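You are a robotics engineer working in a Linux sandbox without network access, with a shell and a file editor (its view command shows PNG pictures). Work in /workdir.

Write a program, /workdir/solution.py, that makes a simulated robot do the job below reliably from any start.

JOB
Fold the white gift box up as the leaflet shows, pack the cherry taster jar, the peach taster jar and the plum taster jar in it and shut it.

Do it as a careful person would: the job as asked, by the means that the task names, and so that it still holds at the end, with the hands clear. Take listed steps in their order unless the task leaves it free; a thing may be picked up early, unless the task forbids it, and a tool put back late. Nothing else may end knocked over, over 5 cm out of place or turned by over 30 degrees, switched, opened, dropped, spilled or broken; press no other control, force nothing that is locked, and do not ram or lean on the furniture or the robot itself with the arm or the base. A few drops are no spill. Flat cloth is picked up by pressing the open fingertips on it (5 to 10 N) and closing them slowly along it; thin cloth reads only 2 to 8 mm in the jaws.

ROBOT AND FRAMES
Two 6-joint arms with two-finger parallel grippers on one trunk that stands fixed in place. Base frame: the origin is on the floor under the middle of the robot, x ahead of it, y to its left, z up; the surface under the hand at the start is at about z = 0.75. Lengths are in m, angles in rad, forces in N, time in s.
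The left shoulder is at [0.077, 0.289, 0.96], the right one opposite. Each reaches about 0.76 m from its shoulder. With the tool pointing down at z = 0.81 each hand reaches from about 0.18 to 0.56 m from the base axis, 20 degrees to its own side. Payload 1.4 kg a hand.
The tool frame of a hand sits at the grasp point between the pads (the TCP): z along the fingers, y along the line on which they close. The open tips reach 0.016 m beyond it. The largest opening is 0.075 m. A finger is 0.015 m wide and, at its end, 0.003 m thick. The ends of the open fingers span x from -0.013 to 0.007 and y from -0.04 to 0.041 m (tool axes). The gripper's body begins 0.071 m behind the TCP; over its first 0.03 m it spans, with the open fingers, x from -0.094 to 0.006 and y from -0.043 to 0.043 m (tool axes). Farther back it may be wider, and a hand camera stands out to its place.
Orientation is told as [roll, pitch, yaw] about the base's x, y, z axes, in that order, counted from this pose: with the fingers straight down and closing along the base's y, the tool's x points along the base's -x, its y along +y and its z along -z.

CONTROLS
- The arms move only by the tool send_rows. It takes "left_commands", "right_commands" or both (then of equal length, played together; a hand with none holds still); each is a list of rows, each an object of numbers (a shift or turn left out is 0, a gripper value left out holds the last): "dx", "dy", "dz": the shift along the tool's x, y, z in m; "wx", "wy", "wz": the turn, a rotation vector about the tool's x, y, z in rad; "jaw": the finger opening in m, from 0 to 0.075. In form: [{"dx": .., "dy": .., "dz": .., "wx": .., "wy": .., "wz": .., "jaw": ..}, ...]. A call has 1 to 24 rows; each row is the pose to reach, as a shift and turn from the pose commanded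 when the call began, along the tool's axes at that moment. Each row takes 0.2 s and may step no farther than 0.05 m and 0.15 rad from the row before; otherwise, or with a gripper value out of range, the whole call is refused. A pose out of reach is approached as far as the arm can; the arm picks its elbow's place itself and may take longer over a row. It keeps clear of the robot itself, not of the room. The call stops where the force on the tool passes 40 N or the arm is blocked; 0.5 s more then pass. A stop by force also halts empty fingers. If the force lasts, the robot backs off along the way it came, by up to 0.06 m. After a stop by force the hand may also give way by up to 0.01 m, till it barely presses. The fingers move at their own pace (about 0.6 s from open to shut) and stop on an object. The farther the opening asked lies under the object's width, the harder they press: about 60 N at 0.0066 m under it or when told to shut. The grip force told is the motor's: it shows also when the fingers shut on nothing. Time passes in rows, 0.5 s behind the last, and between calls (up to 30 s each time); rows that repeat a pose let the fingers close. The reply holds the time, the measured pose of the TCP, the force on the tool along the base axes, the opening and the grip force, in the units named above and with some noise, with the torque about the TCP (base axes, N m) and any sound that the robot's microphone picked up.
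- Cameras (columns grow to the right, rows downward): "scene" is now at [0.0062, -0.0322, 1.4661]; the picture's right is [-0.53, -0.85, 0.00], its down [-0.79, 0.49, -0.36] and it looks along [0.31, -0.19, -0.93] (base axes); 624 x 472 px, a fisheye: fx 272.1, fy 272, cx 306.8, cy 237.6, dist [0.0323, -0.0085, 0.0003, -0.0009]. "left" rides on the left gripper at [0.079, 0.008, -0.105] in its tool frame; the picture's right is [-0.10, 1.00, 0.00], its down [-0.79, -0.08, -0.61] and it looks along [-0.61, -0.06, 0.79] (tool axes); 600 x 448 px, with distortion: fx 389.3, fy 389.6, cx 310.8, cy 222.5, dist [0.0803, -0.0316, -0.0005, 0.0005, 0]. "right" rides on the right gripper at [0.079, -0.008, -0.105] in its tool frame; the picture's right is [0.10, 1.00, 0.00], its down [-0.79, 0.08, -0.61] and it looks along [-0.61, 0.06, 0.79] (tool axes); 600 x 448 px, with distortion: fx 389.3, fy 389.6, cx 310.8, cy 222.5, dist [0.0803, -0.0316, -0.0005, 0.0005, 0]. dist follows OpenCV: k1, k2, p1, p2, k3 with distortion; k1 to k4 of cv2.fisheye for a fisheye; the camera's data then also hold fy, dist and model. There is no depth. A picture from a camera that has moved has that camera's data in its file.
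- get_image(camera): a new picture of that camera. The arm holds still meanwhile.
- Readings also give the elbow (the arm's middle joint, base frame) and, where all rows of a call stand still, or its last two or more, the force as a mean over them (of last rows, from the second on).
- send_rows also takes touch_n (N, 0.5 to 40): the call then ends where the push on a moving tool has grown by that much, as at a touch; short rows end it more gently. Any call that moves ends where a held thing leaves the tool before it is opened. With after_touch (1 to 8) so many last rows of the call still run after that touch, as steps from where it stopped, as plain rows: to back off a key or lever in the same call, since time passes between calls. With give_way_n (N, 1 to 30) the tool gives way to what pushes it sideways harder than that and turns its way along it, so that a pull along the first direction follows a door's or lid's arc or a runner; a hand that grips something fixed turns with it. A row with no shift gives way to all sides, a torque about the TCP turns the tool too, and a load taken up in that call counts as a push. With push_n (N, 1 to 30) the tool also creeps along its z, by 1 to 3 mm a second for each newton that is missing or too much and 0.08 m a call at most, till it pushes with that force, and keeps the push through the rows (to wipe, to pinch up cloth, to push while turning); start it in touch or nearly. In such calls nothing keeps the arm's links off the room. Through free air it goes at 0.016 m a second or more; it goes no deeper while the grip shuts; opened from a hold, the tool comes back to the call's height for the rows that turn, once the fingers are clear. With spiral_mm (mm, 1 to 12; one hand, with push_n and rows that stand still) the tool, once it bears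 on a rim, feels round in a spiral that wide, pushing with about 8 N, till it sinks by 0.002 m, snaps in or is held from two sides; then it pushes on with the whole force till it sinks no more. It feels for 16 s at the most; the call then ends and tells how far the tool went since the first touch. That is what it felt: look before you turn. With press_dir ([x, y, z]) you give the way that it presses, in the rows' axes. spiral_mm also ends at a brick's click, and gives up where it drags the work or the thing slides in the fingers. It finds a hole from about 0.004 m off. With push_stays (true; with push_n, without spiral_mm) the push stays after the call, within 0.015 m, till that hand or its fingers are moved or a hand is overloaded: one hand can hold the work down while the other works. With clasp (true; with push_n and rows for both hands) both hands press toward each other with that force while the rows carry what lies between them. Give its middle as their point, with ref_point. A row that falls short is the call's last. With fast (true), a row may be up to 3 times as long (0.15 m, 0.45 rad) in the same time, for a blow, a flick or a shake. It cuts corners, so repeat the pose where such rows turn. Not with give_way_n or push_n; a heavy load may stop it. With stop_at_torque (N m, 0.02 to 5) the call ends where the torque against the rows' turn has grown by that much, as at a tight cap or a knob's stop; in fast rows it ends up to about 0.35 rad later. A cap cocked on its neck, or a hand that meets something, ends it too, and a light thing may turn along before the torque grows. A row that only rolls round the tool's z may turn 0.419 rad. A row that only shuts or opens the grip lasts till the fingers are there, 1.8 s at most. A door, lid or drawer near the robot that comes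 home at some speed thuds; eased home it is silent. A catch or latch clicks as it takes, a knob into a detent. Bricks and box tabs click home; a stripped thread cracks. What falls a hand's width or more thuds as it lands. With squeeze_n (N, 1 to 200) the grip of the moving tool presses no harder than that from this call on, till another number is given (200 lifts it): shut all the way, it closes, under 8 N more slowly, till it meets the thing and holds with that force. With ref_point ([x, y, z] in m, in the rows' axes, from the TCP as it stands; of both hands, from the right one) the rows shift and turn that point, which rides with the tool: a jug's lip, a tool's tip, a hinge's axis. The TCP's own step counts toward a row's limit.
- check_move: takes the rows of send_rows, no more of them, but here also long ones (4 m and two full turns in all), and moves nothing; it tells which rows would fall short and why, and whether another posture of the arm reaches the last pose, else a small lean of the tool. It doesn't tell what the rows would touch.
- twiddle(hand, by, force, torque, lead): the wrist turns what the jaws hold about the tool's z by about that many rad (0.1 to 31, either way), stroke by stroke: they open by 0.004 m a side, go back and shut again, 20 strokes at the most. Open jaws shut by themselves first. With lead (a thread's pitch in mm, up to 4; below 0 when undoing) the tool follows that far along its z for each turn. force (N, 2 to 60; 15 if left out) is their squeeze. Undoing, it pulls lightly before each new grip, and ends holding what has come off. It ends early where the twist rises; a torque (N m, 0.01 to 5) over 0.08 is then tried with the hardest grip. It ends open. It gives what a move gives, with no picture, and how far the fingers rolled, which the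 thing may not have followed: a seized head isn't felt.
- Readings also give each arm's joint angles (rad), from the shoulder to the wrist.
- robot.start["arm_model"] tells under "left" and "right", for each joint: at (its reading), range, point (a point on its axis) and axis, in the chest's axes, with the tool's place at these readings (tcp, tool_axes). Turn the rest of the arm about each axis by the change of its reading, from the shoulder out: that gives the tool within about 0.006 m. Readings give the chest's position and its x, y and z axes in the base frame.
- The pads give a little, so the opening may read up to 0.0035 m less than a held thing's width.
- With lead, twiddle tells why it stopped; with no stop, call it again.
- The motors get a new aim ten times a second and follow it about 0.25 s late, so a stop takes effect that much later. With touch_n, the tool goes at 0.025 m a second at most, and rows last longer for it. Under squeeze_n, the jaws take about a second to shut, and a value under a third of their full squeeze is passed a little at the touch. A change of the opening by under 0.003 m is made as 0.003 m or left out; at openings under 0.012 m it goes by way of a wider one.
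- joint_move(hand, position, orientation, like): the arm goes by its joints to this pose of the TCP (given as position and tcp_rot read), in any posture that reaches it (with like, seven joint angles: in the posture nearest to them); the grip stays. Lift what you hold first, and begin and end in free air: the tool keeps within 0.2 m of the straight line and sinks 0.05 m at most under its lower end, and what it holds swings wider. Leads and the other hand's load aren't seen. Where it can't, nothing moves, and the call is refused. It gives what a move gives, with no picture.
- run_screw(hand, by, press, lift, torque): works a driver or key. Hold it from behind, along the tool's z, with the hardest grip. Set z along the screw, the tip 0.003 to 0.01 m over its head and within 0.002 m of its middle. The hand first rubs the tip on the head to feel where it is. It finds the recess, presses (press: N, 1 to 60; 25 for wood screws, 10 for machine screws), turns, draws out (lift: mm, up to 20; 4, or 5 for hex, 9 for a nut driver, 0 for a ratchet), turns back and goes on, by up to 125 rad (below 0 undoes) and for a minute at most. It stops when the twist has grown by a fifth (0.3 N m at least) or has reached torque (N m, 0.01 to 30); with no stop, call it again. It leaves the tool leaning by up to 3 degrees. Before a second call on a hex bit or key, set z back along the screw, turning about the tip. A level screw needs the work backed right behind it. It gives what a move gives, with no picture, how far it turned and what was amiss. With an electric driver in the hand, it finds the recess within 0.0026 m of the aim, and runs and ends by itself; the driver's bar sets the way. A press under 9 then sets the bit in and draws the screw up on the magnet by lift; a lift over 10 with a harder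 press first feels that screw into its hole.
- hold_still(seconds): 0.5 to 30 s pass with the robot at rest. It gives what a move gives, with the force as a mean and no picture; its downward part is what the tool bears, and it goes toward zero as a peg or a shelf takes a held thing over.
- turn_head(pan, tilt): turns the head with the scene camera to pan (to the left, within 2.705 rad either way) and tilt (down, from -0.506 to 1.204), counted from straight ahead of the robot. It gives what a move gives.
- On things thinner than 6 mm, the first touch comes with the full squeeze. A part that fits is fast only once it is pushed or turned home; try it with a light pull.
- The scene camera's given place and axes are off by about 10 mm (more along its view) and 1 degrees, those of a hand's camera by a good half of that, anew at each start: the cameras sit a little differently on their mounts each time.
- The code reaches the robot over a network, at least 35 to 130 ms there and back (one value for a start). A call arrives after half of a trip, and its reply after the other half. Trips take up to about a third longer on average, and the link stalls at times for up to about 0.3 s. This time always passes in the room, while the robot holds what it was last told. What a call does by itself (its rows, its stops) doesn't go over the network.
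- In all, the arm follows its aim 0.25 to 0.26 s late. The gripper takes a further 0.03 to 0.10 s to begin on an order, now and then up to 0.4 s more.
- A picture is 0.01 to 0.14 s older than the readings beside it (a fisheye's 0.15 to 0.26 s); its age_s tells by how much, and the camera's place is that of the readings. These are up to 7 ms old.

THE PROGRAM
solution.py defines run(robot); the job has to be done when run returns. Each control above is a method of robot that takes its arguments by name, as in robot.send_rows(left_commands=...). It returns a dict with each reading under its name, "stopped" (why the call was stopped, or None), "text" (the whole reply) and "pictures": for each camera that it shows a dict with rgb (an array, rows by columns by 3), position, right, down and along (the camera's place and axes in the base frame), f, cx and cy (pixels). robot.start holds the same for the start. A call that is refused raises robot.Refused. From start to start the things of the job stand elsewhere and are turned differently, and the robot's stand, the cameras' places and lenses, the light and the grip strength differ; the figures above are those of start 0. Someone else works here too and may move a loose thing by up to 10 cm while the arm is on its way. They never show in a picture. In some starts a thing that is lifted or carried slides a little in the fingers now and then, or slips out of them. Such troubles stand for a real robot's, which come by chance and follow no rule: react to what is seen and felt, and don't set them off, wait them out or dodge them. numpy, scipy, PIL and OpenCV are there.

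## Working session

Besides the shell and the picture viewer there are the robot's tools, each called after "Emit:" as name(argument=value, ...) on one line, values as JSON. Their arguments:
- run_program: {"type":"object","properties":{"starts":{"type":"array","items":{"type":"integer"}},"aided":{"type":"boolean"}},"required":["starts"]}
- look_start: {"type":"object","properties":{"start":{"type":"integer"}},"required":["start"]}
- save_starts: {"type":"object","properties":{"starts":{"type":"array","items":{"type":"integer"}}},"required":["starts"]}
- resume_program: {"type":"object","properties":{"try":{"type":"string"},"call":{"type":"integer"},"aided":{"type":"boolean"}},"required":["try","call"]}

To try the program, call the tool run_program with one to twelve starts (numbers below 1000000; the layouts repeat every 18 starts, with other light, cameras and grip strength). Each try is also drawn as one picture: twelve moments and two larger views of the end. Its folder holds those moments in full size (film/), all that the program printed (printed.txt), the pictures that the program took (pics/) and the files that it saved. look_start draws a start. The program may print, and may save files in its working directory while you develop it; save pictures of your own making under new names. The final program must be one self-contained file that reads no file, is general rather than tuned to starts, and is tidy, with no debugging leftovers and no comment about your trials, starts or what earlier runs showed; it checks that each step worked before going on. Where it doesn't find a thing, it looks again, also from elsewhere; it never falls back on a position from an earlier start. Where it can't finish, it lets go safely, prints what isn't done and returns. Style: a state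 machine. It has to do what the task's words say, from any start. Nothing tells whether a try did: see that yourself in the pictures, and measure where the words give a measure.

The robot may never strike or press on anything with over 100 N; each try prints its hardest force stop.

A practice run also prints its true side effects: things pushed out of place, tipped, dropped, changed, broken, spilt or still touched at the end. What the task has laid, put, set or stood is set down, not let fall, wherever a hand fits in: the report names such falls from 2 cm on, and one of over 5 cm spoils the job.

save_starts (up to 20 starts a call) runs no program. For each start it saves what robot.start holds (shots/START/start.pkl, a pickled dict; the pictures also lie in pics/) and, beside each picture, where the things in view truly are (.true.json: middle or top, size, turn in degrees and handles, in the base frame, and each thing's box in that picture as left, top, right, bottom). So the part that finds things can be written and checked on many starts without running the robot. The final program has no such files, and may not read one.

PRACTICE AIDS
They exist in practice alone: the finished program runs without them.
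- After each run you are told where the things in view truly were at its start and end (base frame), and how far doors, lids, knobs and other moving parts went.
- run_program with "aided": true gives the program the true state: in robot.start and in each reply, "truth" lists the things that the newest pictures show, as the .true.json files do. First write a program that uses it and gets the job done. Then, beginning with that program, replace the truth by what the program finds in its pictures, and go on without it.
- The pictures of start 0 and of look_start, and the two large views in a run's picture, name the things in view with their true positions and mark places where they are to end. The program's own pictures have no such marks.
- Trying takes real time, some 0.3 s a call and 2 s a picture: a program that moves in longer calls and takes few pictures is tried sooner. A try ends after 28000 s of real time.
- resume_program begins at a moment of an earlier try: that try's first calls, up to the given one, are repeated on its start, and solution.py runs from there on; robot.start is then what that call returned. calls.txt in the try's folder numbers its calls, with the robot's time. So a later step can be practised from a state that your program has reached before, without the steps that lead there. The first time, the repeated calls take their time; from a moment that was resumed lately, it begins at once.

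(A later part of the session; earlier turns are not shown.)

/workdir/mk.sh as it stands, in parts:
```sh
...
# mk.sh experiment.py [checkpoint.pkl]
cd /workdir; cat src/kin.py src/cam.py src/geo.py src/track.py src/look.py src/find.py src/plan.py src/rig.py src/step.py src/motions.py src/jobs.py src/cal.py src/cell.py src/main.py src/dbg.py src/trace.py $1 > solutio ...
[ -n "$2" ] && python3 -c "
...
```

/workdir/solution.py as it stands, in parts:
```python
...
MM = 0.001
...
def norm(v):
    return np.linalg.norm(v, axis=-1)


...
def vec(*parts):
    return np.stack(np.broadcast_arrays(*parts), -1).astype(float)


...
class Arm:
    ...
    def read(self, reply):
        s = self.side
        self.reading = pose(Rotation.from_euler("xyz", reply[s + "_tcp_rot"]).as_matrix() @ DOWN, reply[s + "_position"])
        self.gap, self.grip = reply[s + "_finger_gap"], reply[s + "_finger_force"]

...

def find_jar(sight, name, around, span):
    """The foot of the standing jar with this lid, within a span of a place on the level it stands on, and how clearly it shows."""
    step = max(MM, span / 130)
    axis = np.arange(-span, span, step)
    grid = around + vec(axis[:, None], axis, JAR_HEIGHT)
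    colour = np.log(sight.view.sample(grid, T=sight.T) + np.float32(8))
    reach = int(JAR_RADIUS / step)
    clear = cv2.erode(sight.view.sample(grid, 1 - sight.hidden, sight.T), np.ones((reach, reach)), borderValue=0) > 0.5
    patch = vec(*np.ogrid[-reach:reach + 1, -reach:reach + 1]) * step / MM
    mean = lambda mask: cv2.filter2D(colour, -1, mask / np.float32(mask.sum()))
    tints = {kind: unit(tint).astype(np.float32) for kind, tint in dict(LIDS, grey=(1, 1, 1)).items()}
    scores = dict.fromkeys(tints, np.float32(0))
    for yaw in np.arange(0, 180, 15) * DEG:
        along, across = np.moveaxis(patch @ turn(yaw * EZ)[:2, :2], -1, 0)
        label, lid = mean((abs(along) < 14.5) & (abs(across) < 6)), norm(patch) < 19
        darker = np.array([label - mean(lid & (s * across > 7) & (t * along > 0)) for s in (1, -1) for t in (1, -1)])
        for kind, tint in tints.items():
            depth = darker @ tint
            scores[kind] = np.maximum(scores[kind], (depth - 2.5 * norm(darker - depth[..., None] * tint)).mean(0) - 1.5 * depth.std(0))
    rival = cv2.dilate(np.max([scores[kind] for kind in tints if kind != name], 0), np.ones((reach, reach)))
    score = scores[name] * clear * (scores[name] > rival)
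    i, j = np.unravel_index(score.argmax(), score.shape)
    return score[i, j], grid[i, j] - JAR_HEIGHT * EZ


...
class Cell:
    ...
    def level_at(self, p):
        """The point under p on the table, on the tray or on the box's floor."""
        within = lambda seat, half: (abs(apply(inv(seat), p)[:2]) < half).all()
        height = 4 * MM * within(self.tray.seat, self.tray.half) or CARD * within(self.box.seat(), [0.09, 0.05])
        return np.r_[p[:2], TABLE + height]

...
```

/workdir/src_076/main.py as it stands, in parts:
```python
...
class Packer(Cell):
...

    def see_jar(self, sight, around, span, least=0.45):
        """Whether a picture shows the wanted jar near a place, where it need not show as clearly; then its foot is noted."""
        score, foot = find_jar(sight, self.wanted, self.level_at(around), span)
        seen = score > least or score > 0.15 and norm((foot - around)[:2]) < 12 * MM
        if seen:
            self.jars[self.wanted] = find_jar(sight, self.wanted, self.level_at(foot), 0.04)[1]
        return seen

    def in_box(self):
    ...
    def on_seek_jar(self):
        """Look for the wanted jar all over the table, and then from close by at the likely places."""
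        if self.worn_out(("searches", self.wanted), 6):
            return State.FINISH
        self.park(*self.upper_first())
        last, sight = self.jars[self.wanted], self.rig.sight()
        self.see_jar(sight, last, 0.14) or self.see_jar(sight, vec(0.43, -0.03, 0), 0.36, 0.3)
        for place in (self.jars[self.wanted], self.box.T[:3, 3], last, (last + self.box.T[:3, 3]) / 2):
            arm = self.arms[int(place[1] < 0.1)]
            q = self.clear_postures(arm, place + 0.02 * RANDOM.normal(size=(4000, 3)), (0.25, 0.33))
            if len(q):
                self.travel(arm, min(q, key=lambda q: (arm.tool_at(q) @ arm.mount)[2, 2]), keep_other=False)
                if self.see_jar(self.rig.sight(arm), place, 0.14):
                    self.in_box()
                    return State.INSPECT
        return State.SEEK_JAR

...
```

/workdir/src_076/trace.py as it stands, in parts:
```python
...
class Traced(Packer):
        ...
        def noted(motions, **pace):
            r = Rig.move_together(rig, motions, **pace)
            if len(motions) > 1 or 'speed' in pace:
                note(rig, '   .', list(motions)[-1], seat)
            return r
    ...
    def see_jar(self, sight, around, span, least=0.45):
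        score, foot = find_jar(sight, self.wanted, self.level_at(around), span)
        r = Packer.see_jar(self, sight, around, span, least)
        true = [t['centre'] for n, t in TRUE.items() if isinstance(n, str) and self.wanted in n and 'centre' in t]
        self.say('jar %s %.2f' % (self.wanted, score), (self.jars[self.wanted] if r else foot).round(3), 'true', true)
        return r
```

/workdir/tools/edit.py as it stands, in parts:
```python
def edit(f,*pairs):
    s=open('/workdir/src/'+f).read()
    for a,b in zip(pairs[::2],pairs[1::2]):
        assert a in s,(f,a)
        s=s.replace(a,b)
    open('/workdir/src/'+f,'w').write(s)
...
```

```bash
cd /workdir; cat > /tmp/w/ed.py <<'EOF'
exec(open('/workdir/tools/edit.py').read())
edit('main.py','''    def see_jar(self, sight, around, span, least=0.45):
        """Whether a picture shows the wanted jar near a place, where it need not show as clearly; then its foot is noted."""
        score, foot = find_jar(sight, self.wanted, self.level_at(around), span)
        seen = score > least or score > 0.15 and norm((foot - around)[:2]) < 12 * MM
        if seen:
            self.jars[self.wanted] = find_jar(sight, self.wanted, self.level_at(foot), 0.04)[1]
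        return seen
''','''    def see_jar(self, sight, around, span):
        """Whether a picture shows the wanted jar near a place; then its foot is noted."""
        score, foot = find_jar(sight, self.wanted, self.level_at(around), span)
        if score > 0.18:
            self.jars[self.wanted] = find_jar(sight, self.wanted, self.level_at(foot), 0.04)[1]
        return score > 0.18
''','vec(0.43, -0.03, 0), 0.36, 0.3)','vec(0.43, -0.03, 0), 0.36)')
edit('trace.py','def see_jar(self, sight, around, span, least=0.45):','def see_jar(self, sight, around, span):','around, span, least)','around, span)')
EOF
python3 /tmp/w/ed.py; ./mk.sh exp/e46.py; python3 -c "import ast;ast.parse(open('solution.py').read())"; rm -rf src_076; cp -r src src_076
```

```text
(no output)
```

Emit:
run_program(starts=[23,25,31,32], aided=true)

```text
start 23: the program ran to its end; ended at 1869 s after 789 calls; force stops 0; side effects: none; picture: runs/076_start23/film.png
truly, at the start (base frame, m): white gift box middle [0.33, 0.211, 0.751], turned -83.0 degrees; cherry taster jar middle [0.422, -0.318, 0.773], turned -15.0 degrees; white gift box inside top [0.334, 0.212, 0.753], turned -83.0 degrees; peach taster jar middle [0.443, -0.24, 0.773], turned -15.0 degrees; plum taster jar middle [0.464, -0.163, 0.773], turned -15.0 degrees; white gift box right outer wall middle [0.344, 0.088, 0.751], turned to -0.0 degrees (shut 90.0, open 0.0); white gift box right front ear middle [0.263, 0.091, 0.751], turned to -0.0 degrees (shut 90.0, open 0.0); white gift box front wall middle [0.249, 0.202, 0.751], turned to 0.0 degrees (shut 90.0, open 0.0); white gift box right wall top middle [0.348, 0.055, 0.751], turned to -0.0 degrees (shut 90.0, open 0.0); white gift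 box right back ear middle [0.423, 0.109, 0.751], turned to 0.0 degrees (shut 90.0, open 0.0); white gift box right inner wall middle [0.352, 0.022, 0.751], turned to -0.0 degrees (shut 90.0, open 0.0); white gift box back wall middle [0.412, 0.221, 0.751], turned to -0.0 degrees (shut 90.0, open 0.0); white gift box left front ear middle [0.238, 0.314, 0.751], turned to -0.0 degrees (shut 90.0, open 0.0); white gift box right lid wing middle [0.504, 0.126, 0.751], turned to 0.0 degrees (shut 90.0, open 0.0); white gift box left outer wall middle [0.316, 0.335, 0.751], turned to -0.0 degrees (shut 90.0, open 0.0); white gift box lid middle [0.492, 0.23, 0.751], turned to -0.0 degrees (shut 90.0, open 0.0)
truly, at the end (base frame, m): taster jar tray middle [0.443, -0.24, 0.755], turned -15.0 degrees; white gift box left wall top middle [0.402, 0.11, 0.812], turned to 94.4 degrees (shut 90.0, open 0.0); white gift box left outer wall middle [0.401, 0.113, 0.782], turned to 89.6 degrees (shut 90.0, open 0.0); white gift box left inner wall middle [0.402, 0.106, 0.782], turned to 84.9 degrees (shut 90.0, open 0.0); white gift box left lid wing middle [0.404, 0.101, 0.788], turned to 92.0 degrees (shut 90.0, open 0.0); white gift box right wall top middle [0.429, -0.069, 0.813], turned to 82.4 degrees (shut 90.0, open 0.0); white gift box right outer wall middle [0.429, -0.072, 0.782], turned to 89.6 degrees (shut 90.0, open 0.0); white gift box right inner wall middle [0.428, -0.065, 0.784], turned to 96.8 degrees (shut 90.0, open 0.0)
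truly, parts that move: white gift box right outer wall turns from 90 (shut) to 0 (open) degrees: -0 at the start, -0.1 to 90.4 on the way, 89.6 at the end; white gift box right front ear turns from 90 (shut) to 0 (open) degrees: -0 at the start, -74.4 to 171.5 on the way, 89.5 at the end; white gift box front wall turns from 90 (shut) to 0 (open) degrees: 0 at the start, 0 to 159.9 on the way, 89.2 at the end; white gift box right wall top turns from 90 (shut) to 0 (open) degrees: -0 at the start, -0.1 to 98.9 on the way, 82.4 at the end; white gift box right back ear turns from 90 (shut) to 0 (open) degrees: 0 at the start, -8.8 to 153.6 on the way, 89.5 at the end; white gift box right inner wall turns from 90 (shut) to 0 (open) degrees: -0 at the start, -0 to 110.9 on the way, 96.8 at the end; white gift box back wall turns from 90 (shut) to 0 (open) degrees: -0 at the start, -0 to 145.7 on the way, 91.2 at the end; white gift box left front ear turns from 90 (shut) to 0 (open) degrees: -0 at the start, -74.4 to 172 on the way, 89.5 at the end
END 1868 [] troubles 0 crashes 0

start 25: the program ran to its end; ended at 1710 s after 749 calls; force stops 2, the hardest at 40 N; side effects: none; picture: runs/076_start25/film.png
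truly, at the start (base frame, m): white gift box middle [0.417, 0.014, 0.751], turned -27.0 degrees; cherry taster jar middle [0.608, -0.286, 0.773], turned 62.0 degrees; white gift box inside top [0.419, 0.018, 0.753], turned -27.0 degrees; peach taster jar middle [0.537, -0.249, 0.773], turned 62.0 degrees; plum taster jar middle [0.466, -0.211, 0.773], turned 62.0 degrees; white gift box left front ear middle [0.28, -0.006, 0.751], turned to -0.0 degrees (shut 90.0, open 0.0); white gift box left outer wall middle [0.307, 0.071, 0.751], turned to -0.0 degrees (shut 90.0, open 0.0); white gift box left wall top middle [0.277, 0.087, 0.751], turned to -0.0 degrees (shut 90.0, open 0.0); white gift box left inner wall middle [0.248, 0.102, 0.751], turned to -0.0 degrees (shut 90.0, open 0.0); white gift box front wall middle [0.38, -0.058, 0.751], turned to 0.0 degrees (shut 90.0, open 0.0); white gift box left back ear middle [0.354, 0.137, 0.751], turned to 0.0 degrees (shut 90.0, open 0.0); white gift box back wall middle [0.455, 0.087, 0.751], turned to -0.0 degrees (shut 90.0, open 0.0); white gift box left lid wing middle [0.399, 0.207, 0.751], turned to 0.0 degrees (shut 90.0, open 0.0); white gift box right front ear middle [0.48, -0.109, 0.751], turned to -0.0 degrees (shut 90.0, open 0.0); white gift box lid middle [0.492, 0.159, 0.751], turned to -0.0 degrees (shut 90.0, open 0.0); white gift box right outer wall middle [0.528, -0.042, 0.751], turned to -0.0 degrees (shut 90.0, open 0.0)
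truly, at the end (base frame, m): white gift box left wall top middle [0.404, 0.099, 0.812], turned to 94.7 degrees (shut 90.0, open 0.0); white gift box left front ear middle [0.375, 0.096, 0.781], turned to 89.4 degrees (shut 90.0, open 0.0); white gift box left outer wall middle [0.404, 0.103, 0.782], turned to 89.6 degrees (shut 90.0, open 0.0); taster jar tray middle [0.537, -0.249, 0.755], turned 62.0 degrees; white gift box left inner wall middle [0.405, 0.096, 0.782], turned to 84.6 degrees (shut 90.0, open 0.0); white gift box left lid wing middle [0.407, 0.091, 0.788], turned to 91.7 degrees (shut 90.0, open 0.0); white gift box right wall top middle [0.425, -0.08, 0.813], turned to 87.1 degrees (shut 90.0, open 0.0); white gift box right outer wall middle [0.426, -0.083, 0.782], turned to 89.5 degrees (shut 90.0, open 0.0)
truly, parts that move: white gift box left front ear turns from 90 (shut) to 0 (open) degrees: -0 at the start, -76.8 to 171.8 on the way, 89.4 at the end; white gift box left outer wall turns from 90 (shut) to 0 (open) degrees: -0 at the start, -0 to 90.4 on the way, 89.6 at the end; white gift box left wall top turns from 90 (shut) to 0 (open) degrees: -0 at the start, -0 to 99.2 on the way, 94.7 at the end; white gift box left inner wall turns from 90 (shut) to 0 (open) degrees: -0 at the start, -0 to 110.2 on the way, 84.6 at the end; white gift box front wall turns from 90 (shut) to 0 (open) degrees: 0 at the start, 0 to 160.6 on the way, 89.2 at the end; white gift box left back ear turns from 90 (shut) to 0 (open) degrees: 0 at the start, -8.3 to 157.4 on the way, 89.4 at the end; white gift box back wall turns from 90 (shut) to 0 (open) degrees: -0 at the start, -0 to 145.5 on the way, 91.2 at the end; white gift box left lid wing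 turns from 90 (shut) to 0 (open) degrees: 0 at the start, -0.2 to 154.5 on the way, 91.7 at the end
END 1709 [] troubles 2 crashes 0

start 31: the program ran to its end; ended at 283 s after 100 calls; force stops 0; side effects: none; picture: runs/076_start31/film.png
truly, at the start (base frame, m): white gift box middle [0.332, 0.126, 0.751], turned -67.0 degrees; cherry taster jar middle [0.257, -0.329, 0.773], turned -27.0 degrees; white gift box inside top [0.335, 0.127, 0.753], turned -67.0 degrees; peach taster jar middle [0.293, -0.257, 0.773], turned -27.0 degrees; plum taster jar middle [0.33, -0.186, 0.773], turned -27.0 degrees; taster jar tray middle [0.293, -0.257, 0.755], turned -27.0 degrees; white gift box front wall middle [0.256, 0.094, 0.751], turned to 0.0 degrees (shut 90.0, open 0.0); white gift box right front ear middle [0.301, -0.009, 0.751], turned to -0.0 degrees (shut 90.0, open 0.0); white gift box right outer wall middle [0.38, 0.012, 0.751], turned to -0.0 degrees (shut 90.0, open 0.0); white gift box left front ear middle [0.214, 0.198, 0.751], turned to -0.0 degrees (shut 90.0, open 0.0); white gift box right inner wall middle [0.406, -0.05, 0.751], turned to -0.0 degrees (shut 90.0, open 0.0); white gift box right wall top middle [0.393, -0.02, 0.751], turned to -0.0 degrees (shut 90.0, open 0.0); white gift box back wall middle [0.408, 0.158, 0.751], turned to -0.0 degrees (shut 90.0, open 0.0); white gift box left outer wall middle [0.284, 0.24, 0.751], turned to -0.0 degrees (shut 90.0, open 0.0); white gift box right back ear middle [0.45, 0.053, 0.751], turned to 0.0 degrees (shut 90.0, open 0.0); white gift box left wall top middle [0.271, 0.271, 0.751], turned to -0.0 degrees (shut 90.0, open 0.0)
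truly, at the end (base frame, m): white gift box middle [0.332, 0.126, 0.751], turned -67.0 degrees; cherry taster jar middle [0.257, -0.329, 0.773], turned -27.0 degrees; white gift box inside top [0.335, 0.127, 0.753], turned -67.0 degrees; peach taster jar middle [0.293, -0.257, 0.773], turned -27.0 degrees; plum taster jar middle [0.33, -0.186, 0.773], turned -27.0 degrees; white gift box left inner wall middle [0.258, 0.302, 0.751], turned to -0.0 degrees (shut 90.0, open 0.0); white gift box left wall top middle [0.271, 0.271, 0.751], turned to -0.0 degrees (shut 90.0, open 0.0); taster jar tray middle [0.293, -0.257, 0.755], turned -27.0 degrees; white gift box left outer wall middle [0.284, 0.24, 0.751], turned to -0.0 degrees (shut 90.0, open 0.0); white gift box left back ear middle [0.363, 0.261, 0.751], turned to 0.0 degrees (shut 90.0, open 0.0); white gift box left lid wing middle [0.441, 0.285, 0.751], turned to 0.0 degrees (shut 90.0, open 0.0); white gift box left front ear middle [0.214, 0.198, 0.751], turned to -0.0 degrees (shut 90.0, open 0.0); white gift box back wall middle [0.408, 0.158, 0.751], turned to -0.0 degrees (shut 90.0, open 0.0); white gift box lid middle [0.482, 0.189, 0.751], turned to -0.0 degrees (shut 90.0, open 0.0); white gift box front wall middle [0.256, 0.094, 0.751], turned to 0.0 degrees (shut 90.0, open 0.0); white gift box tuck flap middle [0.552, 0.218, 0.751], turned to -0.0 degrees (shut 90.0, open 0.0)
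truly, parts that move: white gift box front wall turns from 90 (shut) to 0 (open) degrees: 0 at the start, 0 to 0 on the way, 0 at the end; white gift box right front ear turns from 90 (shut) to 0 (open) degrees: -0 at the start, -0 to -0 on the way, -0 at the end; white gift box right outer wall turns from 90 (shut) to 0 (open) degrees: -0 at the start, -0 to -0 on the way, -0 at the end; white gift box left front ear turns from 90 (shut) to 0 (open) degrees: -0 at the start, -0 to -0 on the way, -0 at the end; white gift box right inner wall turns from 90 (shut) to 0 (open) degrees: -0 at the start, -0 to -0 on the way, -0 at the end; white gift box right wall top turns from 90 (shut) to 0 (open) degrees: -0 at the start, -0 to -0 on the way, -0 at the end; white gift box back wall turns from 90 (shut) to 0 (open) degrees: -0 at the start, -0 to -0 on the way, -0 at the end; white gift box left outer wall turns from 90 (shut) to 0 (open) degrees: -0 at the start, -0 to -0 on the way, -0 at the end
END 282 ['lift the floor off the table', 'raise the front wall'] troubles 6 crashes 0

start 32: the program ran to its end; ended at 1675 s after 739 calls; force stops 1, the hardest at 40 N; side effects: none; picture: runs/076_start32/film.png
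truly, at the start (base frame, m): white gift box middle [0.316, 0.113, 0.751], turned -94.0 degrees; cherry taster jar middle [0.324, -0.221, 0.773], turned -106.0 degrees; white gift box inside top [0.32, 0.113, 0.753], turned -94.0 degrees; peach taster jar middle [0.401, -0.243, 0.773], turned -106.0 degrees; plum taster jar middle [0.478, -0.265, 0.773], turned -106.0 degrees; white gift box right front ear middle [0.227, 0.007, 0.751], turned to -0.0 degrees (shut 90.0, open 0.0); white gift box right outer wall middle [0.307, -0.011, 0.751], turned to -0.0 degrees (shut 90.0, open 0.0); white gift box front wall middle [0.235, 0.119, 0.751], turned to 0.0 degrees (shut 90.0, open 0.0); white gift box right wall top middle [0.304, -0.045, 0.751], turned to -0.0 degrees (shut 90.0, open 0.0); white gift box right back ear middle [0.388, -0.005, 0.751], turned to 0.0 degrees (shut 90.0, open 0.0); white gift box right inner wall middle [0.302, -0.077, 0.751], turned to -0.0 degrees (shut 90.0, open 0.0); white gift box back wall middle [0.398, 0.107, 0.751], turned to -0.0 degrees (shut 90.0, open 0.0); white gift box left front ear middle [0.244, 0.231, 0.751], turned to -0.0 degrees (shut 90.0, open 0.0); taster jar tray middle [0.401, -0.243, 0.755], turned -106.0 degrees; white gift box left outer wall middle [0.326, 0.237, 0.751], turned to -0.0 degrees (shut 90.0, open 0.0); white gift box right lid wing middle [0.47, -0.004, 0.751], turned to 0.0 degrees (shut 90.0, open 0.0)
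truly, at the end (base frame, m): white gift box middle [0.416, 0.013, 0.751], turned -82.0 degrees; taster jar tray middle [0.401, -0.243, 0.755], turned -106.0 degrees; white gift box left wall top middle [0.404, 0.103, 0.812], turned to 94.6 degrees (shut 90.0, open 0.0); white gift box left outer wall middle [0.404, 0.106, 0.782], turned to 89.6 degrees (shut 90.0, open 0.0); white gift box left inner wall middle [0.404, 0.099, 0.782], turned to 84.7 degrees (shut 90.0, open 0.0); white gift box left lid wing middle [0.407, 0.094, 0.788], turned to 92.3 degrees (shut 90.0, open 0.0); white gift box right wall top middle [0.428, -0.076, 0.813], turned to 85.0 degrees (shut 90.0, open 0.0); white gift box right outer wall middle [0.428, -0.08, 0.782], turned to 89.6 degrees (shut 90.0, open 0.0); white gift box right inner wall middle [0.427, -0.072, 0.783], turned to 94.3 degrees (shut 90.0, open 0.0)
truly, parts that move: white gift box right front ear turns from 90 (shut) to 0 (open) degrees: -0 at the start, -74.9 to 168.2 on the way, 89.4 at the end; white gift box right outer wall turns from 90 (shut) to 0 (open) degrees: -0 at the start, -0 to 90 on the way, 89.6 at the end; white gift box front wall turns from 90 (shut) to 0 (open) degrees: 0 at the start, 0 to 160 on the way, 89.3 at the end; white gift box right wall top turns from 90 (shut) to 0 (open) degrees: -0 at the start, -0.1 to 98.3 on the way, 85 at the end; white gift box right back ear turns from 90 (shut) to 0 (open) degrees: 0 at the start, -8.7 to 155.3 on the way, 89.4 at the end; white gift box right inner wall turns from 90 (shut) to 0 (open) degrees: -0 at the start, -0 to 110.4 on the way, 94.3 at the end; white gift box back wall turns from 90 (shut) to 0 (open) degrees: -0 at the start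, -0 to 145.6 on the way, 91.2 at the end; white gift box left front ear turns from 90 (shut) to 0 (open) degrees: -0 at the start, -74.9 to 172 on the way, 89.4 at the end
END 1674 [] troubles 1 crashes 0
```

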